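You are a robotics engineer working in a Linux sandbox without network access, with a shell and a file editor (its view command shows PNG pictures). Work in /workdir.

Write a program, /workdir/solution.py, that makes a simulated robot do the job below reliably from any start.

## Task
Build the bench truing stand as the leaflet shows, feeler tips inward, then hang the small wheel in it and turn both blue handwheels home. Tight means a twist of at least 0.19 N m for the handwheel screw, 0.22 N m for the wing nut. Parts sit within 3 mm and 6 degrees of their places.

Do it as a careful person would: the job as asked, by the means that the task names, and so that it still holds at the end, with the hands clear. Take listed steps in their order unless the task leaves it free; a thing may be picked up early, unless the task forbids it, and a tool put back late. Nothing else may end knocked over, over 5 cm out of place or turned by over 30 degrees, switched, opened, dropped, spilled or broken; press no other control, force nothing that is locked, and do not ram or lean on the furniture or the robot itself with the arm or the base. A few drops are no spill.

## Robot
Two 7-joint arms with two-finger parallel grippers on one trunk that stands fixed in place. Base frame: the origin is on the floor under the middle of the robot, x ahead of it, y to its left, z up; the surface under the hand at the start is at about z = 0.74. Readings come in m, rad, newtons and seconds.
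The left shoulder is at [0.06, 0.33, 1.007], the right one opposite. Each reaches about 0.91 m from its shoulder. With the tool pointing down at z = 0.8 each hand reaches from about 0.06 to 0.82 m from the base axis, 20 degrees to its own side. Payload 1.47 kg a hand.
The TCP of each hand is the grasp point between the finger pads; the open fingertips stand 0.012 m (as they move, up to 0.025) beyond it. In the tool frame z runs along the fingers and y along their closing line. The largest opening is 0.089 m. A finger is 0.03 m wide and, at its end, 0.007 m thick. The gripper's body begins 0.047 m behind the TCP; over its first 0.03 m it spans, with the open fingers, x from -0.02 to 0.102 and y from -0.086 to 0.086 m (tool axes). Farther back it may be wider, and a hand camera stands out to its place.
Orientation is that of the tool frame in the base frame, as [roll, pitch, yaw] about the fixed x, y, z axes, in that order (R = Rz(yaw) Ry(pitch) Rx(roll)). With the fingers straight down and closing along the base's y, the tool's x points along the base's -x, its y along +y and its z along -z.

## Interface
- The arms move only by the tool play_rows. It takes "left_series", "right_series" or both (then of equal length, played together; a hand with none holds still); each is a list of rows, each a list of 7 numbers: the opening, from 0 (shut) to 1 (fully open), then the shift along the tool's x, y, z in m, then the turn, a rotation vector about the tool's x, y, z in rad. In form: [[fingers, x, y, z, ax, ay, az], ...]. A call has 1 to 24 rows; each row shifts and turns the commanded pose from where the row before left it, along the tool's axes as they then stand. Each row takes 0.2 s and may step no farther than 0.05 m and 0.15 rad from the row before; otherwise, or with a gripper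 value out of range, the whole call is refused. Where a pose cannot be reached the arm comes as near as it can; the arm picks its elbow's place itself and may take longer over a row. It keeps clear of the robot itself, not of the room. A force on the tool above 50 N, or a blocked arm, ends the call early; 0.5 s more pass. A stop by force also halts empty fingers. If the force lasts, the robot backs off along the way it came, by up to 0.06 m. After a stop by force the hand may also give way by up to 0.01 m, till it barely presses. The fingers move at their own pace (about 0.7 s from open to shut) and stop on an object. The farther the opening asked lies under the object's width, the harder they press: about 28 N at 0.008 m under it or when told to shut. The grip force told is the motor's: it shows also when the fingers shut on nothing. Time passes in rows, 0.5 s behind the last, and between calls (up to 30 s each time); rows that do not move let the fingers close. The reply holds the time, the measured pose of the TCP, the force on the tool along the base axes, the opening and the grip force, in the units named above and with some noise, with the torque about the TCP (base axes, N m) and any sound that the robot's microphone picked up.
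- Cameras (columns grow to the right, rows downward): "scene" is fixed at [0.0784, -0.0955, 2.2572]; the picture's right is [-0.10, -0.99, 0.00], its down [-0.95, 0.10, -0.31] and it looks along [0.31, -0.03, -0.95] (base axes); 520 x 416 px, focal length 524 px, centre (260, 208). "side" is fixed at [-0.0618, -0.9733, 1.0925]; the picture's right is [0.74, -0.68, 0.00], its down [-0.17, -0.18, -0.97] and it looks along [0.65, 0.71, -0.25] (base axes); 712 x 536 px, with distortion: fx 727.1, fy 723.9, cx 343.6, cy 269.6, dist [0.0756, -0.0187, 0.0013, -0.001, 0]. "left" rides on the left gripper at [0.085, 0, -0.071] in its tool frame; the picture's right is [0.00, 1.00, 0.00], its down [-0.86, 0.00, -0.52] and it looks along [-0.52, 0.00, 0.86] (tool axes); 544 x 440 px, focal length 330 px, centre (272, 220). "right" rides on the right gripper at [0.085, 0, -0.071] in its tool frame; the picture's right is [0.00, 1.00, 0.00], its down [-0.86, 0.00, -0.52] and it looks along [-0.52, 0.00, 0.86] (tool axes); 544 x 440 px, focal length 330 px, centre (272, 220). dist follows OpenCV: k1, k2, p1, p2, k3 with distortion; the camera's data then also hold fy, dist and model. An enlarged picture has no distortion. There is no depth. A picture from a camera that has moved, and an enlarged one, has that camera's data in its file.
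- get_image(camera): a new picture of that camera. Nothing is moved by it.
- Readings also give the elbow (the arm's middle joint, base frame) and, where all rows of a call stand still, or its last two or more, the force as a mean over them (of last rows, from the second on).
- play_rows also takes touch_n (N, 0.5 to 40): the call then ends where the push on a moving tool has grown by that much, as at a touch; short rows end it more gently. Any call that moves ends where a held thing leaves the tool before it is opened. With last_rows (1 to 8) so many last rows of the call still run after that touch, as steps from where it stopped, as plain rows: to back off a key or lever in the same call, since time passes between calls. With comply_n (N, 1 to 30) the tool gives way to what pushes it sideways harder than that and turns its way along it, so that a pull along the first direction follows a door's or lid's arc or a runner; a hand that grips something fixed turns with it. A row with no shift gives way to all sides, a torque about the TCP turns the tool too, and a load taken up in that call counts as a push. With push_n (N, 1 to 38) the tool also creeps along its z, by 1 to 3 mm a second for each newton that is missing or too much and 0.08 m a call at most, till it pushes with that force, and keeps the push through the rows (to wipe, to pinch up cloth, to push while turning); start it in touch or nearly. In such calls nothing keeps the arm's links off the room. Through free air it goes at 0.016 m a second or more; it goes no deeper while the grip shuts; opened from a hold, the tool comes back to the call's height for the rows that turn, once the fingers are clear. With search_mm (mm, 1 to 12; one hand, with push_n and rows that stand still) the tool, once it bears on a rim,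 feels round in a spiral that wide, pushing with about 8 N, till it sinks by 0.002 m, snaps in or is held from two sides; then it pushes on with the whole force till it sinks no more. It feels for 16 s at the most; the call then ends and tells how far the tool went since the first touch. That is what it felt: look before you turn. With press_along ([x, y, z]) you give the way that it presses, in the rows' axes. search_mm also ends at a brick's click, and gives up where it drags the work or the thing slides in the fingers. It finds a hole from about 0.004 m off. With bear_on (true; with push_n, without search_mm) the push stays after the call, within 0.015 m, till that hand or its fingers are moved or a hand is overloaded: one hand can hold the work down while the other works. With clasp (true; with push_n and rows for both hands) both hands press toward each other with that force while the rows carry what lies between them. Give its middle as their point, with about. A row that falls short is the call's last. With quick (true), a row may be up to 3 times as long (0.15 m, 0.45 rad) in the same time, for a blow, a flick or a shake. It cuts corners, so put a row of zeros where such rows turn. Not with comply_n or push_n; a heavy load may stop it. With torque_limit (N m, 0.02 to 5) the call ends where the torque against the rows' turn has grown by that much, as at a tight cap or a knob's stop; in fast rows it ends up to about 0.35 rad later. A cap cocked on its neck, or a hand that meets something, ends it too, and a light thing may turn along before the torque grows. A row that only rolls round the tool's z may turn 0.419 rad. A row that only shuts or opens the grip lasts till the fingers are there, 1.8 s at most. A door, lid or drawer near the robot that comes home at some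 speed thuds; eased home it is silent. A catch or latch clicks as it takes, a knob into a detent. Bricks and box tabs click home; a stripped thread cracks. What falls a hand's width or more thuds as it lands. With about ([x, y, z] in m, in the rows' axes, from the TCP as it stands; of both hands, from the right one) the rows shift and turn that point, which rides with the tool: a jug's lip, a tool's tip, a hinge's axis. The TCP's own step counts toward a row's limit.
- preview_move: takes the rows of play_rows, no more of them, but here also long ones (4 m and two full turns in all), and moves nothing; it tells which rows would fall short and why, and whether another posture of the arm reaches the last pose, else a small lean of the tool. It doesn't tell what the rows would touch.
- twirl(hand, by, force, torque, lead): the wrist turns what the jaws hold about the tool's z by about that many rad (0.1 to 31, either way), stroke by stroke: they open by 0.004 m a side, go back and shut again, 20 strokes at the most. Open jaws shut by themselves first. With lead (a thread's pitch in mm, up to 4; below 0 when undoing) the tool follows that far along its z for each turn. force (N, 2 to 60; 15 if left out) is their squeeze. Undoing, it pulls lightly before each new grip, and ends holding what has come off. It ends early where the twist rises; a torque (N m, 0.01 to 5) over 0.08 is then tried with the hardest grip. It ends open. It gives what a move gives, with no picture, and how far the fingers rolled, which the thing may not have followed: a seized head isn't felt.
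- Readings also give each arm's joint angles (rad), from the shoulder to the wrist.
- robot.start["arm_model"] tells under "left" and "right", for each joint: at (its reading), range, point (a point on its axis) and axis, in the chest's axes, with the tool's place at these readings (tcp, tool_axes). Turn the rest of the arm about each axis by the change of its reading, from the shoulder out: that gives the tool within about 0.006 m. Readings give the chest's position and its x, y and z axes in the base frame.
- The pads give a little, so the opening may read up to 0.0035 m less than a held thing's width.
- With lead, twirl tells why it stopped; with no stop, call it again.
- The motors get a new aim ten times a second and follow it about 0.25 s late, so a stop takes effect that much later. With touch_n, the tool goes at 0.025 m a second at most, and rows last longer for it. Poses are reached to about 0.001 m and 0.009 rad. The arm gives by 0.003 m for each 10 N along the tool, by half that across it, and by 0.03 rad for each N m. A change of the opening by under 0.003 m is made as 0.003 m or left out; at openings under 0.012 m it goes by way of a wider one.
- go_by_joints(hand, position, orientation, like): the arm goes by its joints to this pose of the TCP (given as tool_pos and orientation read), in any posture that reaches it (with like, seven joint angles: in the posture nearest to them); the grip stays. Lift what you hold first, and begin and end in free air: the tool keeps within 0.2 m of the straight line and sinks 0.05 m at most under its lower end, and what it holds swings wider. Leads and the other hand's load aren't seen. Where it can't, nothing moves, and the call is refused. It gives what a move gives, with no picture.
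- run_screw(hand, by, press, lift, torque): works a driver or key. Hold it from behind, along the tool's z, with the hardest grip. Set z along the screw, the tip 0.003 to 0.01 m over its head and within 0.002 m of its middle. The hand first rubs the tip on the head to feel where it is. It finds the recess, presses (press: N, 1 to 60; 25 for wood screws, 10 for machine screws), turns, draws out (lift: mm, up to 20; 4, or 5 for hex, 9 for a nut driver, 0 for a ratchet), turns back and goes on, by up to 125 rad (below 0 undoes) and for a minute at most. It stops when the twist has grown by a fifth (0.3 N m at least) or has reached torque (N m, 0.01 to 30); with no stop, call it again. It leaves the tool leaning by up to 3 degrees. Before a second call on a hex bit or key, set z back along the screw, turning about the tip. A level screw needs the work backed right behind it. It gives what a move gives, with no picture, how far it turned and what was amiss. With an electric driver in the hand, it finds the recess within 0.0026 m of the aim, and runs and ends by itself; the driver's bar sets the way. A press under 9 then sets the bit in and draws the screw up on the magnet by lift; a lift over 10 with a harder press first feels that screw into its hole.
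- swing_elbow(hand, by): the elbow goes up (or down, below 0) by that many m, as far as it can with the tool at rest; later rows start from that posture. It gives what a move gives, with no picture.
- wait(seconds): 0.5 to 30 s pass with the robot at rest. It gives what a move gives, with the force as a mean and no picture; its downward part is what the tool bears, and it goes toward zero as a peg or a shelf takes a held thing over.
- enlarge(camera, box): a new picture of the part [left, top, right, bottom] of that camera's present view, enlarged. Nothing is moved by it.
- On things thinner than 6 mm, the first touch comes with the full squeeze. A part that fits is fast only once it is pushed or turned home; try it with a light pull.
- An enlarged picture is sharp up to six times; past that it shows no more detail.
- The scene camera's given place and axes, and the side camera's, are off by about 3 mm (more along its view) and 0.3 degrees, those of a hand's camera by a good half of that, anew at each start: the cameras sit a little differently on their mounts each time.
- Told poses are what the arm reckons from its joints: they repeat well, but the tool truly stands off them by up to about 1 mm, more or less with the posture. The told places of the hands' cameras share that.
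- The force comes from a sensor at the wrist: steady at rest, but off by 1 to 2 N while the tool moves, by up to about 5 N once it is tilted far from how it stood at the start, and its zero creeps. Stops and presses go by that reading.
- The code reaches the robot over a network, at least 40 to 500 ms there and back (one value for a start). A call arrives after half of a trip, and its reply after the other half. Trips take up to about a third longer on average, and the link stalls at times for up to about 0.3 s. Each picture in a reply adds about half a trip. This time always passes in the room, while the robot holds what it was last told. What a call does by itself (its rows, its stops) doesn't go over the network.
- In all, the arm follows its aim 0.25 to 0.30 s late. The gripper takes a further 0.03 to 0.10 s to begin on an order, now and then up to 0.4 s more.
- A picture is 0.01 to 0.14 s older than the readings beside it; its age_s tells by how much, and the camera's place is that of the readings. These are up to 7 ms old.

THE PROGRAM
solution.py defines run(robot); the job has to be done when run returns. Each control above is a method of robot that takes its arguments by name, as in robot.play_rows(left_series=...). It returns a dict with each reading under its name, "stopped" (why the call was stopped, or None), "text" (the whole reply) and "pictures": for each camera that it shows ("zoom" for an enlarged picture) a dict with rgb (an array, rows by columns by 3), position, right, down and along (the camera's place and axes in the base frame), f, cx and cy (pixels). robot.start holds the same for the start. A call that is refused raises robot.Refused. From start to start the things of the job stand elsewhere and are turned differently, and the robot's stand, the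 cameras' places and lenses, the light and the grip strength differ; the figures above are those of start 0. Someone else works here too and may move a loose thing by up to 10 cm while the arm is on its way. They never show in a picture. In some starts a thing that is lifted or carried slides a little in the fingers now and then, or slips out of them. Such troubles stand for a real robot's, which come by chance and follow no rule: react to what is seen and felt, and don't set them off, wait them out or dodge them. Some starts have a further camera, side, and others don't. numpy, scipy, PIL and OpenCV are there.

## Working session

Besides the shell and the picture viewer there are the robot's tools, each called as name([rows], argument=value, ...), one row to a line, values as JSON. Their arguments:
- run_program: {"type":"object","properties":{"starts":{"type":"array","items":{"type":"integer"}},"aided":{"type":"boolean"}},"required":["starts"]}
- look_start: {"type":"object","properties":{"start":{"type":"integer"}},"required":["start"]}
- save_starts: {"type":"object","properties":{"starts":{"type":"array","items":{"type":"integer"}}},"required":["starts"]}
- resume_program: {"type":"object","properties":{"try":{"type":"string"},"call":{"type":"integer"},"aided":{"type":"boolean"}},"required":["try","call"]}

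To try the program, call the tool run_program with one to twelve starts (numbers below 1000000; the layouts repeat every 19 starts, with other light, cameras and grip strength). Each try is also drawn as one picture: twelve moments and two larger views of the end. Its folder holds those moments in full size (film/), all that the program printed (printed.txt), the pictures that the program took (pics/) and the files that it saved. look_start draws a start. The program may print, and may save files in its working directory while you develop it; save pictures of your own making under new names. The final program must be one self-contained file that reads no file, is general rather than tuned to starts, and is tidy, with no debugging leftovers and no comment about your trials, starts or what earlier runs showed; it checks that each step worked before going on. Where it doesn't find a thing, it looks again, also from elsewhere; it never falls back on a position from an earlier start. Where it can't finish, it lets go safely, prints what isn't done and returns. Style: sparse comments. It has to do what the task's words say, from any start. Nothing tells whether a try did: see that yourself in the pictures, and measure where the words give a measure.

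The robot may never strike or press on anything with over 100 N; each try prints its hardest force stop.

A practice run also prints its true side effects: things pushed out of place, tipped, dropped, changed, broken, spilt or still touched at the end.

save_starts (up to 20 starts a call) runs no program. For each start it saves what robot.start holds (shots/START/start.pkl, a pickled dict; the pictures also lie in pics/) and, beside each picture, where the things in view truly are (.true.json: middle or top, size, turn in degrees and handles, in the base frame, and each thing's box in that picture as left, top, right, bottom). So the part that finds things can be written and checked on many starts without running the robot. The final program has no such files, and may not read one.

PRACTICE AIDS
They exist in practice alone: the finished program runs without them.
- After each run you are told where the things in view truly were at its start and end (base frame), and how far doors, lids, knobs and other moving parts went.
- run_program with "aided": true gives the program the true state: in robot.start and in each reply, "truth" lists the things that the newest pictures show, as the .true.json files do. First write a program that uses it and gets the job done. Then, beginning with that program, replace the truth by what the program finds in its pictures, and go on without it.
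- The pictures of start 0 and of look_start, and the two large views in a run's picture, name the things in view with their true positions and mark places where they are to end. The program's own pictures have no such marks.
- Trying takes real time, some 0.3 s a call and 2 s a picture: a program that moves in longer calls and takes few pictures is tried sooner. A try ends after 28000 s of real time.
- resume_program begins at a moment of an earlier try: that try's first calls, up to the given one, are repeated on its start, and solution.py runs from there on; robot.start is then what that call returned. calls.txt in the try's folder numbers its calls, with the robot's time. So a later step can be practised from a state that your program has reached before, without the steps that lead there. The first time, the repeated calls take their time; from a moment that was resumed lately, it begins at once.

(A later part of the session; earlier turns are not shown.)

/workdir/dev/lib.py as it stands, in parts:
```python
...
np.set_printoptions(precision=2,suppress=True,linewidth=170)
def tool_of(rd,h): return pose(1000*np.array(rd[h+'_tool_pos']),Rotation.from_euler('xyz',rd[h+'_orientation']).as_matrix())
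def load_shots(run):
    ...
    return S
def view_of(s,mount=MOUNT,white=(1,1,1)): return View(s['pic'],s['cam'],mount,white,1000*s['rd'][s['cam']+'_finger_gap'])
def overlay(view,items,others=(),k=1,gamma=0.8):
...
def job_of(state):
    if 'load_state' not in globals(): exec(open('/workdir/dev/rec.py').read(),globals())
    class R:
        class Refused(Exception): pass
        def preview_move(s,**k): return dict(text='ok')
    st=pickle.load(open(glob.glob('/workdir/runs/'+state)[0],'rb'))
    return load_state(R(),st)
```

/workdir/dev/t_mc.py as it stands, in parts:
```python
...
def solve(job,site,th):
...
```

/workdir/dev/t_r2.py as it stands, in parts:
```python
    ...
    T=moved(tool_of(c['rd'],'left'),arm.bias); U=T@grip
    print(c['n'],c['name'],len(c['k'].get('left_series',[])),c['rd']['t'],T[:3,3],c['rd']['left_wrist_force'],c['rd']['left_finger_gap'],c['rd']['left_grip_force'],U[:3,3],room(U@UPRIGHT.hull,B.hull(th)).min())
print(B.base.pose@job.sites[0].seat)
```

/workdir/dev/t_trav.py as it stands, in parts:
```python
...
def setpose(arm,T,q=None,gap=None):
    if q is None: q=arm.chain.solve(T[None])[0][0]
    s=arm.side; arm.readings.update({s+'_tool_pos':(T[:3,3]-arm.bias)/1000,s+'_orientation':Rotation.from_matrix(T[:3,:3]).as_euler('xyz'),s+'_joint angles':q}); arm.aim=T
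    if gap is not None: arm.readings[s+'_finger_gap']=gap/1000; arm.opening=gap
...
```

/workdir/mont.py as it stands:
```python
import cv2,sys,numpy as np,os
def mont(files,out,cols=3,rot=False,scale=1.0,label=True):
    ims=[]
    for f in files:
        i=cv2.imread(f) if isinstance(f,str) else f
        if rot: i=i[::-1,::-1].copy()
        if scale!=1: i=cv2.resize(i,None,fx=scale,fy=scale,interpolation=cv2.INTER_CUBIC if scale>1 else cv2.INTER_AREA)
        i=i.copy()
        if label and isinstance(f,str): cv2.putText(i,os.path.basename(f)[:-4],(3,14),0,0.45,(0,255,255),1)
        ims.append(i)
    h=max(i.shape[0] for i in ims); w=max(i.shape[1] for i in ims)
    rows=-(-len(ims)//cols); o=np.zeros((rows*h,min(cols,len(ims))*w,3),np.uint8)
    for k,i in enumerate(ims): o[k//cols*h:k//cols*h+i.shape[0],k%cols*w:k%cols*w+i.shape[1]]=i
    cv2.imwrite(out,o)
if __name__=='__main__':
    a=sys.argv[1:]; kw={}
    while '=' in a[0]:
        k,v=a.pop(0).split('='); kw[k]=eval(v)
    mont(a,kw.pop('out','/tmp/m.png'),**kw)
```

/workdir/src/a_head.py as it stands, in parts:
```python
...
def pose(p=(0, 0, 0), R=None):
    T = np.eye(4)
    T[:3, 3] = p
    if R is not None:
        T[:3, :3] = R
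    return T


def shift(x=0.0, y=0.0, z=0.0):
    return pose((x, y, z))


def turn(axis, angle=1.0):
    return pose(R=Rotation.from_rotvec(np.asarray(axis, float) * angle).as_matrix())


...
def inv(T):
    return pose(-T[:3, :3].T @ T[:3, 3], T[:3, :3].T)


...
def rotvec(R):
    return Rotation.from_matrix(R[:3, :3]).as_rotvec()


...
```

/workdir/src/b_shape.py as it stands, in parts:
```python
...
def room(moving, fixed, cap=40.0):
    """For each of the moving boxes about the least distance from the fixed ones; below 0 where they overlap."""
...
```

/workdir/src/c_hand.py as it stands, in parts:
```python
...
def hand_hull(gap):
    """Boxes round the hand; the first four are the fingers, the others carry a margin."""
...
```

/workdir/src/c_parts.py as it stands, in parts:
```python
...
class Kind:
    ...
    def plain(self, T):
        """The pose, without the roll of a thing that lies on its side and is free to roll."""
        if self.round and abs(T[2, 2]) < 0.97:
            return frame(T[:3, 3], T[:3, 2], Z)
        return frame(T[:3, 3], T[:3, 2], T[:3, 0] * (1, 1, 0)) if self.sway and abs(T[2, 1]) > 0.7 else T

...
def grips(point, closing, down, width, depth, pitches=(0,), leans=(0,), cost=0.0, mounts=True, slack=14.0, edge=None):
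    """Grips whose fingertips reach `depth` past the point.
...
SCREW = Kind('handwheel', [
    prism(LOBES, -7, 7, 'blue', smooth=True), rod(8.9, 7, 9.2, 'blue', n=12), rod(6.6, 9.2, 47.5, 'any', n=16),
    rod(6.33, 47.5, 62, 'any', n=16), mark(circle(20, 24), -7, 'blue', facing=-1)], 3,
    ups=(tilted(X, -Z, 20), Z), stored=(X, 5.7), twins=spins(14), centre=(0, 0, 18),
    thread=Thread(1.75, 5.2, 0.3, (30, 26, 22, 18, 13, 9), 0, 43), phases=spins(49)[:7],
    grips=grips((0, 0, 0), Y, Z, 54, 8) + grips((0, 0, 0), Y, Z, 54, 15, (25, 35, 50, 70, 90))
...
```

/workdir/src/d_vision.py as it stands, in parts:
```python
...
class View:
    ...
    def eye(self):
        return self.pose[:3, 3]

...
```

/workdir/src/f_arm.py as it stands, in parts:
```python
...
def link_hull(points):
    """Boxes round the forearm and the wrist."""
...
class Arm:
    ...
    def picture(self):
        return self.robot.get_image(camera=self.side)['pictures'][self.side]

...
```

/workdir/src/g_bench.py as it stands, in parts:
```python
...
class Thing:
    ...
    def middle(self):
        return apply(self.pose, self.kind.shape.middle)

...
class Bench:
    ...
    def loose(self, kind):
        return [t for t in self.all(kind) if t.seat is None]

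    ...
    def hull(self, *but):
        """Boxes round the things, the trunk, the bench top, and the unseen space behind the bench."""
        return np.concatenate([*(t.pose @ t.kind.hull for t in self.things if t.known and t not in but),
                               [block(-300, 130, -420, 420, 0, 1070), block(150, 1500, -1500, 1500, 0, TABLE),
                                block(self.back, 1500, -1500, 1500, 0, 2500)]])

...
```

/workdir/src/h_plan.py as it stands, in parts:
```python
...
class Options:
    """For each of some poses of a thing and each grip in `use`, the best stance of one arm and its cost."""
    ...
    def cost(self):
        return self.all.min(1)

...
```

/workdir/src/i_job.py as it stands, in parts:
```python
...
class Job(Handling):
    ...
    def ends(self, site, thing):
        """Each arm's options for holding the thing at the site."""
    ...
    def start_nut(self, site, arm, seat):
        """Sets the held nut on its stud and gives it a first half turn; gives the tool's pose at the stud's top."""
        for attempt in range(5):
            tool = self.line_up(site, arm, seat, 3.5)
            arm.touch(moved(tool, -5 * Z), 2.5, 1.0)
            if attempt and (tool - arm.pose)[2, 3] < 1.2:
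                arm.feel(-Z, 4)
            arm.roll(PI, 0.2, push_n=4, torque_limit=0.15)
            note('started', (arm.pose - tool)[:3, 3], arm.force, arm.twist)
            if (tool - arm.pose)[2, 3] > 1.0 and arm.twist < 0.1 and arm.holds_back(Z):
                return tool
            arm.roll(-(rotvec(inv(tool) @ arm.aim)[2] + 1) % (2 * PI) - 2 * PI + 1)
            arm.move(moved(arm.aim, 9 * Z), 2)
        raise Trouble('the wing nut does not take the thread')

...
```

```bash
cd /workdir/dev; cat > t_dbg.py <<'EOF'
from t_mc import *
def why(arm,tools,hulls,fixed,names):
    Q,strain,points=arm.chain.solve(tools); out=[]
    for T,h,q,s,p in zip(tools,hulls,Q,strain,points):
        r=np.array([room(T@h,f[None]).min() for f in fixed]); l=np.array([room(link_hull(p[None])[0],f[None]).min() for f in fixed]) if np.isfinite(s) else [99]
        out.append('%s hand %.0f %s link %.0f %s q7 %.1f'%('%.1f'%s,r.min(),names[r.argmin()],np.min(l),names[np.argmin(l)],q[6]))
    return out
def names_of(B,*but): return sum([[t.kind.name[:4]]*len(t.kind.hull) for t in B.things if t.known and t not in but],[])+['trunk','table','back']
if __name__=='__main__':
  for st in sys.argv[1:]:
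    job=job_of(st); B=job.bench; site=[s for s in job.sites if not s.done][0]; kind=site.kind
    for t in B.things: t.known=True
    for th in B.loose(kind):
        fixed=B.hull(th); O=[Options(a,kind,[kind.plain(th.pose)],fixed,kind.lift*Z) for a in job.arms]; E=np.array([e.cost[0] for e in job.ends(site,th)])
        print(st,kind.name,th.middle.round(),th.pose[:3,2].round(2),'back',B.back,'takes',[np.flatnonzero(np.isfinite(o.cost[0])).tolist() for o in O],'ends',[np.flatnonzero(np.isfinite(t)).tolist() for t in E])
        if kind is SCREW:
          a=int(th.middle[1]<0); o=O[a]
          for g in range(len(kind.grips)):
            k=o.tools[0,:,g,2,2].argmin(); G=kind.grips[g]
            print('  ',g,o.tools[0,k,g,:3,2].round(2),o.tools[0,k,g,:3,0].round(2),why(job.arms[a],o.tools[0,k:k+1,g],[hand_hull(G.width+G.slack)],fixed,names_of(B,th)))
EOF
python3 t_dbg.py '037_start46/state_trouble_729*' '037_start57/state_trouble_782*'; cd ..; ./lg 037:57 690 790 130
```

```text
037_start46/state_trouble_729* handwheel [ 275. -220.  773.] [ 0.38  0.93 -0.  ] back 751.7975164969108 takes [[15], []] ends [[6, 8, 9, 10], [0, 1, 2, 3, 4, 5, 6, 7, 8, 9, 10]]
   0 [ 0.38  0.93 -0.  ] [-0.4   0.16  0.9 ] ['4.4 hand -27 table link -40 trunk q7 -2.9']
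   1 [ 0.38  0.93 -0.  ] [ 0.4  -0.16 -0.9 ] ['4.4 hand -76 table link -40 trunk q7 0.3']
   2 [ 0.34  0.84 -0.42] [-0.16 -0.39 -0.91] ['4.3 hand -30 table link -17 trunk q7 2.8']
   3 [ 0.34  0.84 -0.42] [0.16 0.39 0.91] ['4.3 hand 9 crad link -17 trunk q7 -0.3']
   4 [ 0.31  0.76 -0.57] [-0.22 -0.53 -0.82] ['3.6 hand -8 table link -25 trunk q7 2.7']
   5 [ 0.31  0.76 -0.57] [0.22 0.53 0.82] ['3.6 hand 8 crad link -25 trunk q7 -0.4']
   6 [ 0.24  0.6  -0.77] [-0.29 -0.71 -0.64] ['3.9 hand 9 crad link -40 trunk q7 2.9']
   7 [ 0.24  0.6  -0.77] [0.29 0.71 0.64] ['3.9 hand 9 crad link -40 trunk q7 -0.3']
   8 [ 0.13  0.32 -0.94] [-0.35 -0.87 -0.34] ['inf hand 11 crad link 99 base q7 1.6']
   9 [ 0.13  0.32 -0.94] [0.35 0.87 0.34] ['inf hand 11 crad link 99 base q7 -1.6']
   10 [-0. -0. -1.] [-0.38 -0.93  0.  ] ['inf hand 13 crad link 99 base q7 2.3']
   11 [-0. -0. -1.] [ 0.38  0.93 -0.  ] ['inf hand 13 crad link 99 base q7 -0.8']
   12 [-0.33 -0.8  -0.5 ] [ 0.19  0.46 -0.87] ['0.0 hand -22 table link -11 whee q7 -0.2']
   13 [-0.33 -0.8  -0.5 ] [-0.19 -0.46  0.87] ['0.0 hand -4 crad link -11 whee q7 3.0']
   14 [-0.27 -0.66 -0.71] [ 0.27  0.66 -0.71] ['0.0 hand -7 base link 31 whee q7 -0.2']
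   15 [-0.27 -0.66 -0.71] [-0.27 -0.66  0.71] ['0.0 hand 9 crad link 31 whee q7 2.9']
037_start57/state_trouble_782* handwheel [ 525. -146.  799.] [-1.   -0.06  0.  ] back 887.9031976044669 takes [[], []] ends [[], [0, 1, 2, 3, 4, 5, 6, 7, 8, 9, 10]]
   0 [-1.   -0.06  0.  ] [-0.06  0.97  0.22] ['inf hand -109 leaf link 99 base q7 1.2']
   1 [-1.   -0.06  0.  ] [ 0.06 -0.97 -0.22] ['inf hand -109 leaf link 99 base q7 -1.9']
   2 [-0.9  -0.05 -0.42] [ 0.42  0.03 -0.91] ['inf hand -48 leaf link 99 base q7 -0.5']
   3 [-0.9  -0.05 -0.42] [-0.42 -0.03  0.91] ['inf hand -48 leaf link 99 base q7 2.6']
   4 [-0.82 -0.05 -0.57] [ 0.57  0.03 -0.82] ['inf hand -50 whee link 99 base q7 -0.3']
   5 [-0.82 -0.05 -0.57] [-0.57 -0.03  0.82] ['inf hand -50 whee link 99 base q7 2.8']
   6 [-0.64 -0.04 -0.77] [ 0.76  0.05 -0.64] ['0.1 hand -42 whee link -42 whee q7 0.2']
   7 [-0.64 -0.04 -0.77] [-0.76 -0.05  0.64] ['0.1 hand -42 whee link -42 whee q7 -2.9']
   8 [-0.34 -0.02 -0.94] [ 0.94  0.06 -0.34] ['0.0 hand -48 whee link -39 whee q7 0.2']
   9 [-0.34 -0.02 -0.94] [-0.94 -0.06  0.34] ['0.0 hand -48 whee link -39 whee q7 -2.9']
   10 [-0. -0. -1.] [ 1.    0.06 -0.  ] ['0.0 hand -45 whee link -19 whee q7 0.3']
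   11 [-0. -0. -1.] [-1.   -0.06  0.  ] ['0.0 hand -45 whee link -19 whee q7 -2.8']
   12 [ 0.86  0.05 -0.5 ] [-0.5  -0.03 -0.87] ['3.5 hand -1 wing link 2 trunk q7 -2.7']
   13 [ 0.86  0.05 -0.5 ] [0.5  0.03 0.87] ['3.5 hand -5 whee link 2 trunk q7 0.5']
   14 [ 0.71  0.04 -0.71] [-0.71 -0.04 -0.71] ['2.8 hand -8 whee link 40 base q7 -0.5']
   15 [ 0.71  0.04 -0.71] [0.71 0.04 0.71] ['2.8 hand -5 whee link 40 base q7 2.6']

693 gripped handwheel 53.60 (0.6 0.3 -0) (-1.4 0.1 0.8); 
696 held 0.38 0.65 (0.5 -0.9 -1.7) (-0 -0.1 -0.5); stand 0.52 (1.5 3.5 0.5) -0.35; aim (0.4 4 -0.8); 
702 in 10.30 (0.9 -10.3 0.2) (-2.2 -0.1 -1.7); 
704 wiggled 0.78 (0.3 -0.8 0.7) (-4.4 -7 0.5); 
706 spin right 0.63 3.84; 
711 stand 0.42 (-0.4 -1.9 0.8) 0.04; mounted 0.71 0.41 0.87 (-0.3 0.9 0) 0.11; 
720 gripped 54.50 0.88 0.00 (-1.1 0.3 0.3) (-2.7 -0.3 -2.9) 0.01 (-0.5 0.8 0.2 1.5 1.2 1.7 -1.9); 
724 started 2.23 (0.3 0.1 -0.5) (-9.2 2.5 -3.6) -0.01 (-0.4 0.9 0.1 1.5 1.2 1.8 0.4); 
774 TROUBLE the handwheel has left the fingers; === site trouble; spin right 0.62 3.84; 
777 stand 0.44 (-0.2 -0.2 0.6) -0.00; mounted 0.04 0.80 0.00 (-0.8 2 -0.2) 1.01; TROUBLE the handwheel is not at its place; === site trouble; 
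782 seek handwheel (618 -212 917) [(((525 -146 799)), ((1 0 0)))]; TROUBLE no hand can bring the handwheel to its place; === site trouble; 
789 seek handwheel (525 -146 799) (); 
```

```bash
cd /workdir; cat src/e_chain.py; ./lg 037:57 724 774 130 ALL
```

```text
# ---------------------------------------------------------------- kinematics

class Chain:
    """One arm's kinematics, for many poses at once."""

    def __init__(self, model, chest):
        self.at, self.limits = np.array(model['at']), np.array(model['range'])
        self.axes = np.array(model['axis']) @ chest[:3, :3].T
        self.points = apply(chest, 1000 * np.array(model['point']))
        self.tool = chest @ pose(1000 * np.array(model['tcp']), np.array(model['tool_axes']).T)
        self.shoulder = self.points[1]
        self.points[6] += self.axes[6] * np.dot(self.points[5] - self.points[6], self.axes[6])
        K = np.cross(np.eye(3), self.axes[:, None])
        self.skew = K, K @ K

    def forward(self, Q):
        T, axes, points = np.tile(np.eye(4), (len(Q), 1, 1)), [], []
        R, p = T[:, :3, :3], T[:, :3, 3]
        for j, a in enumerate((Q - self.at).T[..., None, None]):
            axes.append(R @ self.axes[j])
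            points.append(R @ self.points[j] + p)
            R = R @ (np.eye(3) + np.sin(a) * self.skew[0][j] + (1 - np.cos(a)) * self.skew[1][j])
            p = points[-1] - R @ self.points[j]
        T[:, :3, :3], T[:, :3, 3] = R, p
        return T @ self.tool, np.stack(axes, 1), np.stack(points, 1)

    def solve(self, tools):
        """Joints with the elbow up, the strain of that posture (infinite out of reach), and the joints' places."""
        p, z = tools[:, :3, 3], tools[:, :3, 2]
        out = p - 247 * z - self.shoulder
        spread = np.hypot(out[:, 0], out[:, 1])
        far = np.clip(np.hypot(spread - 70, out[:, 2]), 150, 640)
        Q, todo = np.zeros((len(p), 7)), np.arange(len(p))
        Q[:, 0] = np.arctan2(out[:, 1], out[:, 0]) * self.axes[0, 2]
        Q[:, 1] = np.arctan2(spread - 70, out[:, 2]) - np.arccos((far ** 2 - 34400) / (596 * far)) - 0.18
        Q[:, 3] = 3.54 - np.arccos((212000 - far ** 2) / 209200)
        Q[:, 5] = PI - Q[:, 1] - Q[:, 3]
        stiffness = np.diag([1, 1, 8, 1, 1, 1]) * 0.002
        for _ in range(20):
            T, axes, points = self.forward(Q[todo])
            error = np.c_[(p[todo] - T[:, :3, 3]) / 300, z[todo] - T[:, :3, 2]]
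            J = np.concatenate([np.cross(axes, T[:, None, :3, 3] - points) / 300,
                                np.cross(axes, T[:, None, :3, 2])], 2)[:, :6]
            step = np.linalg.solve(J @ J.transpose(0, 2, 1) + stiffness, J @ error[..., None])[..., 0]
            Q[todo, :6] += step / np.maximum(1, np.abs(step).max(1, keepdims=True) / 0.4)
            Q[:, 3] = np.maximum(Q[:, 3], 0.5)
            todo = todo[np.abs(error).max(1) > 0.001]
            if not len(todo):
                break
        T, axes, points = self.forward(Q)
        x0, x1 = T[:, :3, 0], tools[:, :3, 0]
        Q[:, 6] = np.arctan2(np.sum(np.cross(x0, x1) * axes[:, 6], 1), np.sum(x0 * x1, 1))
        spare = np.minimum(Q - self.limits[:, 0], self.limits[:, 1] - Q)
        spare[:, 3] = np.minimum(spare[:, 3], Q[:, 3] - 0.5)
        spare = spare[:, :6].min(1)
        strain = (ramp(spare, 0.5, 0.1) + 2 * ramp(np.abs(Q[:, 0]), 1.3, 2) + 2 * ramp(np.abs(Q[:, 2]), 0.1, 0.5)
                  + 2 * ramp(np.abs(Q[:, 4]), 1.5, 2.3) + 1.5 * ramp(Q[:, 5], 0.45, 0))
        strain[spare < 0.1] = strain[todo] = np.inf
        return Q, strain, points


def glide(A, B, shares):
    """Poses on the straight way from A to B."""
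    s = np.asarray(shares, float)[:, None]
    T = np.tile(np.eye(4), (len(s), 1, 1))
    T[:, :3, :3] = Rotation.from_rotvec(s * rotvec(B[:3, :3] @ A[:3, :3].T)).as_matrix() @ A[:3, :3]
    T[:, :3, 3] = A[:3, 3] + s * (B[:3, 3] - A[:3, 3])
    return T


def cheapest_way(cost):
    """The nodes on the cheapest way from node 0 to node 1; none if there is no way."""
    before = dijkstra(np.where(np.isfinite(cost), cost, 0), indices=0, return_predecessors=True)[1]
    way = [1]
    while way[0] > 0:
        way.insert(0, before[way[0]])
    return way if way[0] == 0 else []

724 started 2.23 (0.3 0.1 -0.5) (-9.2 2.5 -3.6) -0.01 (-0.4 0.9 0.1 1.5 1.2 1.8 0.4); 
725 stroke 2.57 5.69 (-0.4 0.5 -0) (-6.1 -0 -2.9) 0.020 53.60 True; 
726 stroke 2.61 5.59 (-0.6 0.5 -0) (-4.6 -1.3 -2.7) 0.009 53.60 False; 
727 stroke 2.66 5.58 (-0.4 0.6 -0) (-6.1 0.2 -2.4) -0.004 53.60 False; 
728 stroke 2.71 5.57 (-0.6 0.5 -0) (-5 -1.5 -2.8) -0.001 53.60 False; 
729 stroke 3.84 5.55 (-1 1.3 -0.2) (-6.4 1.7 -3.1) 0.002 53.60 False; 
732 stroke 1.07 5.24 (-0.6 1.9 -0.9) (-3 -0.8 -2.5) 0.017 53.60 True; 
733 stroke 1.12 4.94 (-0.8 2 -1) (-3 -1.3 -2.1) 0.005 53.60 False; 
734 stroke 1.17 4.93 (-0.8 2 -1) (-2.5 -0.3 -2.4) 0.074 53.60 False; 
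735 stroke 1.21 4.91 (-0.9 2 -1) (-1 1.9 -1.9) 0.074 53.60 False; 
736 stroke 3.14 4.90 (-3.5 -0 -1.4) (-3.7 -2.8 -2.9) 0.002 53.60 True; 
737 stroke 3.19 4.36 (-4 0.2 -1.5) (-3.6 -2.5 -2.6) -0.002 53.60 False; 
738 stroke 3.24 4.35 (-3.9 0.1 -1.5) (-3.8 -2.8 -2.8) 0.004 53.60 False; 
739 stroke 3.29 4.33 (-4 0.1 -1.5) (-4.9 -4.9 -3) 0.055 53.60 False; 
740 stroke 3.85 4.32 (-3.7 -0.9 -1.5) (-4.8 -5.1 -3.4) 0.007 53.60 False; 
743 stroke 3.84 4.17 (-0.2 -0.7 0.3) (-5.5 -5.2 -2.4) 0.005 53.60 False; 
746 stroke 3.84 3.10 (-0.3 -0.5 -0.4) (-3.5 -2.1 -2.7) 0.006 54.50 False; 
750 stroke 3.84 2.02 (-0.3 0.2 -1.2) (-3.6 -2.1 -2.8) 0.003 54.50 False; 
754 stroke 3.84 0.96 (-0.5 -0.5 -1.3) (-3.8 -2.3 -2.8) -0.008 54.80 False; 
757 stroke 0.11 -0.11 (1 0.5 0.3) (-3.1 -1.3 -2.8) -0.046 54.50 True; 
758 stroke 0.16 -0.15 (1.1 0.4 0.3) (-3.7 -2 -2.9) 0.004 54.50 False; 
759 stroke 0.20 -0.16 (1.1 0.4 0.1) (-3.6 -2 -2.7) 0.003 54.50 False; 
760 stroke 0.25 -0.17 (1.1 0.4 0.1) (-3.5 -2.1 -2.8) 0.001 54.50 False; 
761 stroke 3.84 -0.18 (0.8 -0.3 -1.3) (-3.3 -1.9 -2.6) 0.001 54.50 False; 
764 stroke 0.18 -1.18 (0.3 1.1 -0.1) (-3 -1.1 -3.1) -0.002 53.20 True; 
765 stroke 0.22 -1.23 (0.4 1.1 -0.1) (-2.8 -1.4 -3.2) 0.053 53.20 False; 
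766 stroke 0.26 -1.24 (0.6 1.2 -0.1) (-1.7 0.9 -2.8) 0.096 53.20 False; 
767 stroke 0.30 -1.25 (0.7 1.1 -0.2) (-1.8 1.2 -2.8) 0.099 53.20 False; 
768 stroke 3.37 -1.26 (-0.5 -0.5 -0.5) (-4 -3.1 -3) -0.021 53.20 True; 
769 stroke 3.41 -2.12 (-0.3 -0.7 -0.5) (-3.6 -2.7 -2.8) -0.005 53.20 False; 
770 stroke 3.46 -2.13 (-0.7 -0.5 -0.6) (-3.4 -2.1 -2.9) -0.003 53.20 False; 
771 stroke 3.51 -2.15 (-0.5 -0.6 -0.7) (-3.4 -2.1 -2.8) -0.012 53.20 False; 
772 stroke 3.84 -2.16 (-0.2 -0.6 -0.7) (-2.9 -2.7 -3.3) -0.001 53.20 False; 
774 TROUBLE the handwheel has left the fingers; === site trouble; spin right 0.62 3.84; 
```

```bash
cd /workdir; ls runs/037_start57/film | tr '\n' ' '; ./mm 4 0.7 037_start57/ov_0696* 037_start57/ov_0711* 037_start57/ov_0777* 037_start57/ov_0782*; ./lg 037:53 735 829 130 ALL
```

```text
00_0s.png 01_76s.png 02_129s.png 03_185s.png 04_288s.png 05_448s.png 06_684s.png 07_894s.png 08_1109s.png 09_1297s.png 10_1598s.png 11_1876s.png ['ov_0696_aim.png', 'ov_0711_mounted.png', 'ov_0777_mounted.png', 'ov_0782_seek.png']

735 stroke 1.49 0.48 (0.9 10.6 -2.6) (-11.8 13.3 5.9) 0.205 54.70 False; 
736 stroke 1.55 0.47 (0.2 10.3 -2.5) (-11.9 11.2 4.3) 0.206 54.70 False; 
737 stroke 1.61 0.45 (-0.3 10.2 -2.5) (-13 12.5 4.5) 0.196 54.70 False; 
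738 stroke 1.66 0.44 (-0.7 10.3 -2.5) (-13.1 10.9 4.9) 0.204 54.70 False; 
739 stroke 1.71 0.42 (-1.2 10.2 -2.6) (-13.3 10.6 4.6) 0.201 54.70 False; 
740 stroke 1.76 0.41 (-1.4 10 -2.9) (-14.6 12.3 5.5) 0.203 54.70 False; 
741 stroke 1.82 0.39 (-2 9.8 -3) (-15.3 10 3.3) 0.191 54.70 False; 
742 stroke 1.87 0.38 (-2.5 9.9 -2.7) (-17.4 8.8 3.3) 0.169 54.70 False; 
743 stroke 1.93 0.36 (-2.9 9.7 -2.7) (-17.7 10.1 3.9) 0.189 54.70 False; 
744 stroke 1.98 0.35 (-3.5 9.4 -2.9) (-18.1 9.8 4.1) 0.197 54.70 False; 
745 stroke 2.03 0.33 (-3.9 9.2 -2.9) (-18.7 8.4 4.2) 0.174 54.70 False; 
746 stroke 2.08 0.32 (-1.8 5 -2.6) (-22.6 -4.5 -4.1) 0.140 54.10 False; 
747 stroke 2.13 0.31 (-1.4 4.3 -2.7) (-19.5 -3.8 -1.3) 0.107 53.60 False; 
748 stroke 2.17 0.29 (-1.4 4.2 -2.8) (-19.5 -3.6 -1.4) 0.107 53.60 False; 
749 stroke 2.22 0.28 (-1.5 4.1 -2.8) (-19.3 -3.9 -0.8) 0.098 53.60 False; 
750 stroke 3.84 0.27 (-0 3 -2.7) (-16.8 -7.3 -2) 0.026 53.60 False; 
753 stroke 0.20 -0.19 (10.2 5.7 -0.4) (-1.3 1.5 2.3) 0.030 53.60 True; 
754 stroke 0.24 -0.25 (10.1 6.1 -0.4) (-0.1 2.9 3) 0.092 53.60 False; 
755 stroke 0.29 -0.26 (10.1 6.6 -0.5) (-0.5 3.3 2.7) 0.100 53.60 False; 
756 stroke 0.33 -0.27 (9.9 7.1 -0.5) (-0.8 3.1 3) 0.093 53.60 False; 
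757 stroke 1.04 -0.28 (5.3 12.3 -0.8) (-2.1 -0.1 1.7) 0.002 53.60 True; 
758 stroke 1.09 -0.48 (4.9 12.6 -0.8) (-2.6 1.5 3.2) 0.094 53.60 False; 
759 stroke 1.14 -0.49 (4.7 12.6 -0.9) (-2.8 2.1 3.7) 0.103 53.60 False; 
760 stroke 1.19 -0.51 (4.2 12.7 -1) (-4 3.5 3.8) 0.133 53.60 False; 
761 stroke 1.24 -0.52 (3.4 13.2 -0.8) (-4.3 2.9 3.2) 0.148 53.60 False; 
762 stroke 1.29 -0.53 (3 13.3 -0.8) (-5 2.8 2.6) 0.136 53.60 False; 
763 stroke 1.34 -0.55 (2.7 13.1 -0.7) (-5.6 2.2 2.6) 0.145 53.60 False; 
764 stroke 1.40 -0.56 (2.2 13.2 -0.7) (-6.6 3.7 3) 0.162 53.60 False; 
765 stroke 1.45 -0.58 (1.8 13.3 -0.6) (-6.2 3.5 3) 0.156 53.60 False; 
766 stroke 1.50 -0.59 (1.3 13.4 -0.7) (-7.5 5.2 3.4) 0.163 53.60 False; 
767 stroke 1.55 -0.61 (0.7 13.4 -0.9) (-7.8 3.8 3.4) 0.180 53.60 False; 
768 stroke 1.60 -0.62 (0.1 13.3 -0.9) (-9 5.9 4) 0.183 53.60 False; 
769 stroke 1.66 -0.64 (-0.5 13.5 -0.7) (-9.2 5.3 3.9) 0.185 53.60 False; 
770 stroke 1.72 -0.65 (-0.8 13.4 -0.7) (-18.6 7.5 2.4) 0.222 53.60 False; 
771 stroke 1.76 -0.67 (-1.5 13.3 -0.5) (-19.6 5.8 2.2) 0.249 53.60 False; 
772 stroke 1.80 -0.68 (-1.9 13.2 -0.5) (-20.5 5.3 2) 0.261 53.60 False; 
773 stroke 1.85 -0.69 (-2.2 13 -0.6) (-21.1 6.7 2.2) 0.233 53.60 False; 
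774 stroke 1.90 -0.71 (-2.7 12.8 -0.7) (-21.8 5.6 2.9) 0.196 53.60 False; 
775 stroke 1.95 -0.72 (-3.1 12.5 -0.7) (-21.4 5.5 2.6) 0.245 53.60 False; 
776 stroke 2.00 -0.73 (-3.6 12.3 -0.7) (-21.9 3.7 0.8) 0.247 53.60 False; 
777 stroke 2.05 -0.75 (-4.1 12.2 -0.6) (-23.7 3.4 1.5) 0.254 53.60 False; 
778 stroke 2.10 -0.76 (-4.5 12 -0.6) (-23.5 3.1 1.3) 0.246 53.60 False; 
779 stroke 2.16 -0.78 (-4.9 11.8 -0.6) (-23.9 1.6 1.2) 0.254 53.60 False; 
780 stroke 2.21 -0.79 (-5.1 11.8 -0.5) (-24.1 1.2 1.2) 0.232 53.60 False; 
781 stroke 2.27 -0.81 (-4.8 12.3 -0.6) (-25 3 1.3) 0.182 53.60 False; 
782 stroke 2.32 -0.82 (-5 11.8 -0.5) (-24.2 1.4 1.2) 0.202 53.60 False; 
783 stroke 2.37 -0.84 (-5.4 11.6 -0.4) (-23.9 2.2 1.2) 0.189 53.60 False; 
784 stroke 2.43 -0.85 (-5.2 11.5 -0.4) (-23.9 0.8 0) 0.163 53.60 False; 
785 stroke 2.48 -0.87 (-5.5 11 -0.2) (-23.7 1.9 1.4) 0.167 53.60 False; 
786 stroke 2.54 -0.88 (-5 11.4 -0.1) (-23.9 1.8 1.1) 0.158 53.60 False; 
787 stroke 2.59 -0.90 (-4.7 10.7 -0.1) (-23.7 2.2 1.3) 0.134 53.60 False; 
788 stroke 2.64 -0.91 (-4.7 10.5 -0.2) (-24.4 1.3 1.6) 0.123 53.60 False; 
789 stroke 2.70 -0.93 (-4.7 10.1 -0.2) (-24.5 0.8 1.3) 0.112 54.10 False; 
790 stroke 2.76 -0.94 (-4.3 10.4 -0.2) (-23.3 -0.2 1.1) 0.102 54.10 False; 
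791 stroke 2.81 -0.96 (-4.2 10.1 -0.1) (-23.2 -0.3 1.1) 0.090 54.10 False; 
792 stroke 3.84 -0.97 (0.4 7.9 0.2) (-17.5 -7.3 -1.2) -0.010 54.10 False; 
796 stroke 3.85 -1.27 (0.7 7.2 -6.9) (-17.2 -3.7 -4.3) 0.033 53.60 False; 
799 stroke 0.21 -2.35 (12.6 5.8 -1.1) (-2.2 0.2 1.2) 0.090 53.60 True; 
800 stroke 0.26 -2.41 (12.6 6.4 -1.2) (-2.2 1.6 1.4) 0.115 53.60 False; 
801 stroke 0.31 -2.42 (12.4 7.1 -1) (-3.6 3.6 2) 0.146 53.60 False; 
802 stroke 0.36 -2.44 (12.2 7.8 -1) (-2.6 1.4 0.9) 0.132 53.60 False; 
803 stroke 0.41 -2.45 (12 8.1 -1) (-3.8 2.9 0.9) 0.161 53.60 False; TROUBLE the handwheel does not come tight; === site trouble; 
804 spin right 0.89 3.84; 
807 stand 0.34 (5.9 -3.9 -0.6) 0.77; mounted 0.65 2.03 0.84 (0.4 4.2 -0.2) 0.33; 
814 gripped 54.10 4.15 0.00 (0 0.4 0.5) (-2.5 -0.2 1.5) 0.03 (-0.2 0.7 0.2 1.7 1.5 1.4 -1.9); 
819 stroke 3.84 0.69 (-0.3 0.2 -0.5) (-4.8 5.2 5.7) 0.089 53.60 False; 
822 stroke 0.11 -0.38 (1.7 -0.4 -3) (-2.6 -0.8 1) -0.114 55.20 True; 
823 stroke 0.15 -0.41 (1.7 -0.3 -3) (-3.3 -1.1 0.9) 0.205 55.20 False; 
824 stroke 0.19 -0.42 (1.7 -0.3 -3) (-3.2 -1.1 0.8) 0.235 55.20 False; 
825 stroke 0.23 -0.43 (1.7 -0.1 -3) (-3.2 -1.4 0.8) 0.285 55.20 False; 
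826 stroke 0.26 -0.44 (1.6 0.2 -2.9) (-3.3 -1.8 0.6) 0.325 55.20 False; 
```

View /tmp/m.png

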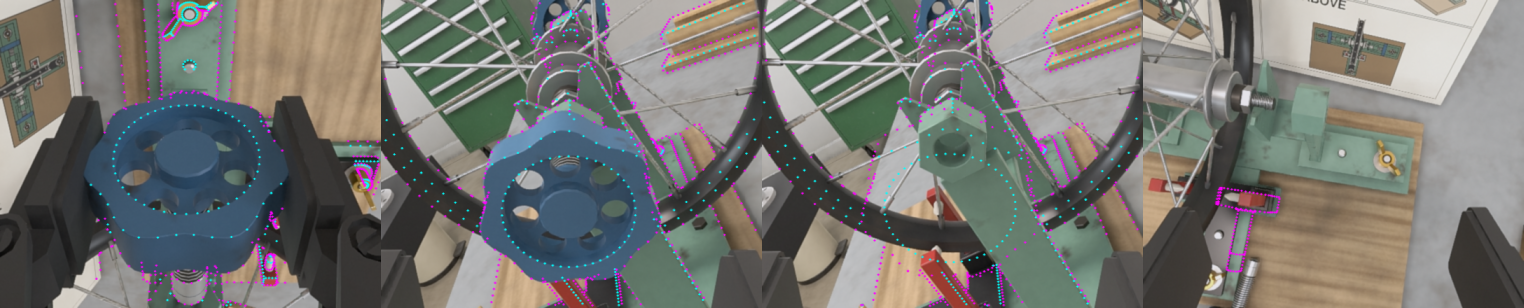

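```bash
cd /workdir; ./lg 037:53 668 722 120 ALL | cut -c1-200; for s in 47 48 51 52 55; do echo "== $s"; grep -A400 "site 12" runs/037_start$s/log.txt | grep " in \| wiggled\| probed\|gripped [0-9]\|started\|stroke\|site 13\|TROUB" | grep -v reply | sed 's/ [0-9]*s\]//; s/  */ /g' | awk '{ if ($2=="stroke" && $3!="3.84" && $NF=="False" && $(NF-2)<0.25 && $3<3.0) next; print }' | cut -c1-110 | awk '{printf "%s\n",$0}' | head -0; done
```

```text
674 gripped handwheel 53.60 (0.4 0.5 -0.1) (-0.5 -0.5 -0.4); 
677 held 0.45 0.66 (-0.1 -0.1 -0.3) (-0.3 0.3 -0.8); stand 0.56 (0.5 3.2 -0.6) 1.11; aim (0.5 3.1 -0.3); 
682 in 0.53 (-0.1 -0.5 0.5) (-1.7 -2.8 -1.2); 
684 spin right 0.89 3.84; 
688 stand 0.39 (0.1 -2.5 -0.4) 0.06; mounted 0.67 0.16 0.86 (-0.5 1.1 -0.5) 0.35; 
695 gripped 54.10 1.11 0.00 (-0.4 0.1 0.6) (-2.3 -1.2 0.5) -0.01 (-0.2 0.7 0.2 1.8 1.5 1.5 -1.9); 
699 started 3.15 (-1.8 0.1 2) (-9.2 -2.5 -5.4) 0.04 (-0.2 0.7 0.2 1.8 1.5 1.5 1.2); 
700 stroke 3.84 3.22 (0.2 -0.7 0) (-8.1 -3.6 -5.7) 0.040 54.10 False; 
703 stroke 3.85 3.03 (-0.5 -0.9 3.9) (-8.1 -3 0) 0.018 54.70 False; 
707 stroke 3.85 1.96 (-0.4 1.4 -0.7) (-13.9 -7.8 1.3) 0.011 53.60 False; 
710 stroke 0.25 0.88 (10.7 4.6 -1) (-0.9 2.2 2.4) 0.041 54.70 True; 
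711 stroke 0.30 0.82 (10.6 5.2 -1) (-2.3 -0.6 1) 0.062 54.70 False; 
712 stroke 0.35 0.80 (10.4 5.5 -1.2) (-0.3 3.3 2.9) 0.121 54.70 False; 
713 stroke 0.40 0.79 (10.2 6 -1.3) (-0.2 3.1 2.6) 0.109 54.70 False; 
714 stroke 0.45 0.77 (10 6.5 -1.3) (-0.2 3.2 3.8) 0.110 54.70 False; 
715 stroke 0.49 0.76 (9.8 7 -1.3) (0.1 3.5 3.5) 0.120 54.70 False; 
716 stroke 0.53 0.75 (9.6 7.3 -1.2) (0.7 4.6 3.7) 0.135 54.70 False; 
717 stroke 0.58 0.74 (9.3 7.7 -1.2) (0.3 5.6 4) 0.152 54.70 False; 
718 stroke 0.62 0.72 (8.8 8.2 -1.4) (0.6 7.8 5.5) 0.170 54.70 False; 
719 stroke 0.67 0.71 (8.6 8.5 -1.4) (-0.3 9.8 6.4) 0.189 54.70 False; 
720 stroke 0.72 0.70 (8.3 8.7 -1.4) (-0.4 9 6.3) 0.192 54.70 False; 
721 stroke 0.77 0.68 (8 9.1 -1.5) (-1.7 10.6 6.5) 0.201 54.70 False; 
722 stroke 0.82 0.67 (7.6 9.4 -1.5) (-1.5 10.8 6.4) 0.191 54.70 False; 
== 47
== 48
== 51
== 52
== 55
```

```bash
cd /workdir; cat > dev/t_str.py <<'EOF'
import re,sys,glob,numpy as np
num=lambda s:[float(x) for x in re.findall(r'-?\d+\.?\d*(?:e-?\d+)?',s)]
for f in sorted(glob.glob('/workdir/runs/%s*/log.txt'%sys.argv[1])):
    out=[];cur=None;site=None;line=''
    for l in open(f):
        m=re.match(r'\[(\d+) (\d+)s\] *(\S+) ?(.*)',l)
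        if not m: continue
        n,k,t=int(m[1]),m[3],m[4]
        if k=='===' and 'trouble' not in t: site=int(t.split()[1]); line+='\n %s s%d:'%(f[-10:-8],site) if site in eval(sys.argv[2]) else ''
        if site not in eval(sys.argv[2]): continue
        v=num(t)
        if k in('in','wiggled','probed','felt'): line+=' %s %.1f'%(k[:2],v[0])
        if k=='gripped' and t[0].isdigit(): line+=' | sunk %.1f'%v[1]
        if k=='started': line+=' st(%s)'%' '.join('%.1f'%x for x in v[:4])
        if k=='stroke':
            if cur is None or v[0]<cur[0]-0.01 or cur[0]>3.1 and n>cur[-1]+1:
                if cur: line+=' [%.1f z%.1f r%.1f t%.2f n%d]'%tuple(cur[1:6])
                cur=[0,v[1],0,0,0,0,n]
            cur=[v[0],cur[1],v[4],max(cur[3],np.hypot(v[2],v[3])),v[8],cur[5]+1,n]
        elif cur and k in('===','TROUBLE'): line+=' [%.1f z%.1f r%.1f t%.2f n%d]'%tuple(cur[1:6])+(' TROUBLE' if k[0]=='T' else ''); cur=None
    if cur: line+=' [%.1f z%.1f r%.1f t%.2f n%d]'%tuple(cur[1:6])
    print(line,end='')
print()
EOF
python3 dev/t_str.py 037 '(12,13)'
```

```text
 46 s12: in 0.6 | sunk 1.7 st(3.1 -0.8 0.4 1.4) [3.8 z0.0 r0.1 t0.05 n1] [3.6 z2.4 r0.5 t0.05 n1] [2.5 z-0.7 r0.3 t0.01 n1] [1.5 z-0.6 r1.7 t0.06 n1]
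 46 s13: [0.4 z-1.7 r2.4 t0.33 n6]
 47 s12: in 26.9 pr 1.4 | sunk -0.8 st(3.1 -0.3 0.2 -0.3) [5.5 z0.0 r0.1 t0.03 n1] [5.3 z-0.6 r0.2 t0.04 n1] [4.2 z1.0 r0.1 t0.04 n1] [3.2 z-0.4 r0.1 t0.04 n1]
 47 s13: [2.1 z-0.2 r0.2 t0.33 n5] in 0.2 | sunk -0.5 st(3.1 0.0 0.6 0.6) [4.6 z0.1 r0.1 t0.03 n1] [4.4 z2.0 r1.2 t0.04 n1] [3.4 z0.3 r0.3 t-0.03 n1] [2.3 z-0.5 r2.0 t0.01 n1] [1.2 z-1.2 r7.8 t-0.10 n13] [0.1 z0.4 r0.3 t0.34 n6]
 48 s12: in -0.2 | sunk 1.4 st(3.1 -0.3 0.4 1.7) [3.5 z0.1 r0.2 t0.04 n1] [3.3 z3.0 r0.8 t0.04 n1] [2.2 z-0.5 r0.2 t0.04 n1] [1.2 z0.1 r0.6 t0.00 n1]
 48 s13: [0.1 z-1.0 r0.6 t0.31 n5] in -0.3 | sunk -1.5 st(3.1 0.6 0.9 0.3) [4.9 z0.0 r0.2 t0.03 n1] [4.7 z2.8 r1.9 t0.06 n1] [3.6 z-0.6 r1.8 t0.01 n1] [2.6 z-2.4 r7.8 t0.15 n5] [1.5 z-0.2 r3.7 t0.03 n4] [0.5 z0.1 r3.8 t0.32 n7]
 51 s12: in 28.0 pr 1.5 | sunk -4.3 st(3.1 1.0 0.0 1.0) [4.2 z0.1 r0.6 t0.05 n1] [4.0 z1.1 r0.4 t-0.01 n1] [2.9 z-0.0 r1.8 t0.04 n1] TROUBLE | sunk 4.2 [0.7 z0.3 r0.7 t0.12 n1]
 51 s13: [-0.4 z-0.5 r0.5 t0.32 n5] in 29.2 pr 11.2 wi 1.4 | sunk 1.0 st(3.1 -1.8 0.4 2.5) [2.7 z0.1 r0.5 t0.01 n1] [2.5 z0.0 r0.9 t0.04 n1] [1.4 z0.1 r0.1 t0.04 n1] [0.3 z-0.3 r0.1 t0.04 n1] [-0.7 z-0.0 r0.1 t0.31 n5]
 52 s12: in 0.4 | sunk 0.2 st(3.1 -0.4 0.5 0.6) [4.6 z0.1 r0.1 t0.04 n1] [4.4 z1.5 r0.1 t-0.02 n1] [3.4 z-0.7 r1.7 t0.03 n1] [2.3 z-0.2 r0.2 t0.02 n1]
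 52 s13: [1.2 z-0.3 r0.2 t0.34 n5] in 0.1 | sunk 1.2 st(3.1 -0.6 0.3 2.1) [3.1 z0.0 r0.3 t0.04 n1] [2.9 z2.1 r0.5 t-0.01 n1] [1.8 z0.2 r0.6 t0.04 n1] [0.7 z-1.3 r1.5 t0.02 n1] [-0.3 z0.9 r0.7 t0.34 n5]
 53 s12: in 5.2 wi 0.2 | sunk 0.6 st(3.1 1.2 0.8 0.6) [4.6 z0.1 r0.4 t0.03 n1] [4.4 z2.9 r1.2 t0.03 n1] [3.3 z0.3 r0.7 t0.03 n1] [2.2 z-0.2 r2.1 t0.02 n1]
 53 s13: [1.1 z-2.8 r2.9 t0.31 n3] in 0.5 | sunk 1.1 st(3.1 -1.8 0.1 2.0) [3.2 z0.0 r0.7 t0.04 n1] [3.0 z3.9 r1.1 t0.02 n1] [2.0 z-0.7 r1.5 t0.01 n1] [0.9 z-2.7 r12.1 t0.03 n41] [-0.2 z0.2 r13.6 t-0.01 n40] [-1.3 z-6.9 r7.3 t0.03 n1] [-2.4 z-1.0 r14.5 t0.16 n5] TROUBLE | sunk 4.2 [0.7 z-0.5 r0.4 t0.09 n1] [-0.4 z-2.9 r1.8 t0.33 n5]
 55 s12: in 0.4 | sunk 1.0 st(3.1 1.0 0.3 1.7) [3.5 z0.1 r0.4 t0.03 n1] [3.3 z2.4 r0.7 t0.06 n1] [2.2 z-1.0 r0.7 t0.04 n1] [1.1 z-1.3 r0.2 t0.04 n1]
 55 s13: [0.1 z-0.8 r1.9 t0.34 n6] in -0.5 | sunk -1.1 st(3.1 -0.1 0.4 -0.0) [5.2 z0.0 r0.1 t0.05 n1] [5.0 z2.5 r1.1 t0.04 n1] [4.0 z-0.7 r0.2 t-0.04 n1] [2.9 z-0.3 r0.2 t-0.04 n1] [1.8 z-0.2 r0.2 t0.32 n4]
 57 s12: in 27.4 pr 0.6 | sunk 0.2 st(3.1 0.8 0.3 1.1) [4.1 z0.0 r0.0 t0.04 n1] [3.9 z0.4 r1.7 t0.06 n1] [2.8 z-1.4 r3.1 t0.04 n1] [1.7 z-1.0 r6.5 t0.07 n5] [0.7 z-4.6 r8.1 t0.09 n5] [-0.4 z-4.7 r9.1 t0.08 n9]
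 57 s13: [-1.5 z-2.5 r4.3 t0.34 n4] in 10.3 wi 0.8 | sunk 0.9 st(2.2 0.3 0.1 -0.5) [5.7 z-0.2 r1.6 t0.00 n5] [5.2 z-1.5 r4.0 t0.01 n9] [4.2 z0.3 r0.7 t0.01 n1] [3.1 z-0.4 r0.6 t0.01 n1] [2.0 z-1.2 r0.4 t0.00 n1] [1.0 z-1.3 r0.7 t-0.01 n1] [-0.1 z-1.3 r1.2 t0.00 n5] [-1.2 z-0.7 r1.3 t-0.00 n9] TROUBLE
```

```bash
cd /workdir; cat > dev/t_calls.py <<'EOF'
from lib import *
run,lo,hi=sys.argv[1].replace(':','_start'),int(sys.argv[2]),int(sys.argv[3]); C=pickle.load(open('/workdir/runs/%s/calls.pkl'%run,'rb')); ref=None
for i,c in enumerate(C):
    if not lo<=c['n']<=hi or c['name'] in('enlarge','get_image'): continue
    k=c['k']; h=k.get('hand') or [x for x in k if x.endswith('series')][0][:-7]; rd=c['rd']; T=tool_of(rd,h) if h+'_tool_pos' in rd else None
    if T is None: continue
    cmd=np.eye(4)
    for r in k.get(h+'_series',[]): cmd=cmd@shift(*(1000*np.array(r[1:4])))@turn(np.array(r[4:]))
    if ref is None: ref=prev=T
    act=inv(prev)@T; prev=T
    print(c['n'],'%.0f'%rd['t'],h[0],len(k.get(h+'_series',[])),{a:b for a,b in k.items() if a in('push_n','touch_n','torque_limit')},'cmd',cmd[:3,3].round(1),'%.2f'%rotvec(cmd)[2],'act',act[:3,3].round(1),rotvec(act).round(2),'at',(T-ref)[:3,3].round(1),'F',np.round(rd[h+'_wrist_force']),'g%.1f'%(1000*rd[h+'_finger_gap']),np.round(rd[h+'_joint angles'],2),(c['stopped'] or '')[10:50])
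EOF
cd dev; python3 t_calls.py 037:53 696 711 | sed 's/  */ /g; s/\[ /[/g; s/ \]/]/g'
```

```text
696 1539 r 1 {} cmd [0.4 -0.1 -0.6] -0.00 act [0. 0. 0.] [0. 0. 0.] at [0. 0. 0.] F [-2. 1. -5.] g54.1 [-0.18 0.72 0.24 1.77 1.47 1.46 -1.94] 
697 1540 r 1 {} cmd [0.3 -0. -0.6] -0.00 act [0. 0. 0.] [0. -0. -0.01] at [0. 0. 0.] F [-2. 3. -7.] g54.1 [-0.18 0.72 0.24 1.77 1.47 1.46 -1.95] 
698 1541 r 1 {} cmd [0.3 -0. -0.6] 0.01 act [3. 0. -2.] [-0. -0. 0.] at [1.5 -2. 2.6] F [-1. 1. -5.] g54.1 [-0.19 0.71 0.23 1.76 1.47 1.46 -1.94] 
699 1546 r 16 {'push_n': 4, 'torque_limit': 0.15} cmd [0. 0. 0.] 3.14 act [-4.6 0.1 2.3] [0. 0. -3.13] at [-0.7 0.3 -1.4] F [-7. -5. -7.] g54.1 [-0.17 0.72 0.22 1.77 1.48 1.46 1.2] 
700 1547 r 2 {'torque_limit': 0.13} cmd [0. 0. 0.2] 0.69 act [-0.2 0.7 0.2] [-0. -0. 0.69] at [-1.2 0.5 -0.9] F [-7. -6. -5.] g54.1 [-0.16 0.72 0.21 1.77 1.48 1.47 1.89] 
701 1550 r 1 {} cmd [0. 0. 0.] 0.00 act [0.4 -1. 0.] [-0. -0. -0.01] at [-1.2 0.5 -2.] F [-3. 1. -2.] g68.0 [-0.17 0.72 0.21 1.77 1.48 1.47 1.88] 
702 1554 r 13 {} cmd [-0.4 0.7 -0.] 2.45 act [-3.2 2.4 3.5] [0. -0.01 2.46] at [0.9 4. 1.4] F [-1. 1. -2.] g54.7 [-0.23 0.73 0.3 1.77 1.44 1.42 -1.93] 
703 1557 r 10 {'torque_limit': 0.13} cmd [-0. 0. 1.1] -2.44 act [-3.8 -1.3 1.5] [0.01 0. -2.43] at [-2.1 5.5 -1.2] F [-7. 0. -6.] g54.7 [-0.16 0.72 0.22 1.77 1.48 1.46 1.91] 
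704 1559 r 1 {} cmd [0. 0. 0.] 0.00 act [-0.1 0.3 0.1] [0. 0. 0.] at [-2.1 5.6 -0.9] F [-2. 1. -2.] g68.0 [-0.16 0.72 0.22 1.77 1.48 1.46 1.91] 
705 1563 r 13 {} cmd [-2. -0.2 -4.] 2.43 act [-4.8 1.9 -4.1] [-0.01 0.01 2.42] at [1.8 1.5 2.5] F [-5. 1. -2.] g54.1 [-0.24 0.73 0.31 1.76 1.44 1.42 -1.94] 
706 1572 r 24 {'torque_limit': 0.13} cmd [-0. -0. 1.] -2.74 act [-6.1 -1.5 0.9] [0.01 -0.01 -2.73] at [-2.5 2.4 -2.1] F [-14. 0. -2.] g53.6 [-0.17 0.72 0.22 1.77 1.47 1.46 1.6] 
707 1573 r 2 {'torque_limit': 0.13} cmd [-6.2 1.1 0.1] 0.29 act [-3.1 -1.6 -0.5] [-0.01 -0.01 0.29] at [0.9 1.9 -1.5] F [-14. 1. -8.] g53.6 [-0.17 0.73 0.22 1.75 1.47 1.46 1.89] 
708 1575 r 1 {} cmd [0. 0. 0.] 0.00 act [-0. 0.1 0.] [-0. -0. 0.] at [0.9 1.9 -1.4] F [-3. 1. -2.] g68.0 [-0.17 0.73 0.22 1.75 1.47 1.46 1.89] 
709 1580 r 13 {} cmd [-0.6 1.6 0.7] 2.45 act [-10.5 6.9 -0.5] [-0.02 -0.02 2.43] at [8.4 1.4 8.7] F [0. 1. -2.] g54.7 [-0.24 0.72 0.3 1.75 1.46 1.41 -1.94] 
710 1581 r 24 {'torque_limit': 0.13} cmd [-0. 0. 1.] -2.74 act [-0.4 2.2 0.3] [-0. -0. 0.25] at [10.2 1.7 7.3] F [1. 2. -2.] g54.7 [-0.23 0.73 0.3 1.75 1.46 1.41 -1.7] row 3 (right hand): the torque grew by 
711 1583 r 2 {} cmd [0. 0. 0.] 0.05 act [0. 0.6 0.] [-0. 0. 0.05] at [10.7 1.7 6.9] F [-2. 1. -2.] g54.7 [-0.23 0.73 0.3 1.75 1.46 1.41 -1.65] 
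```

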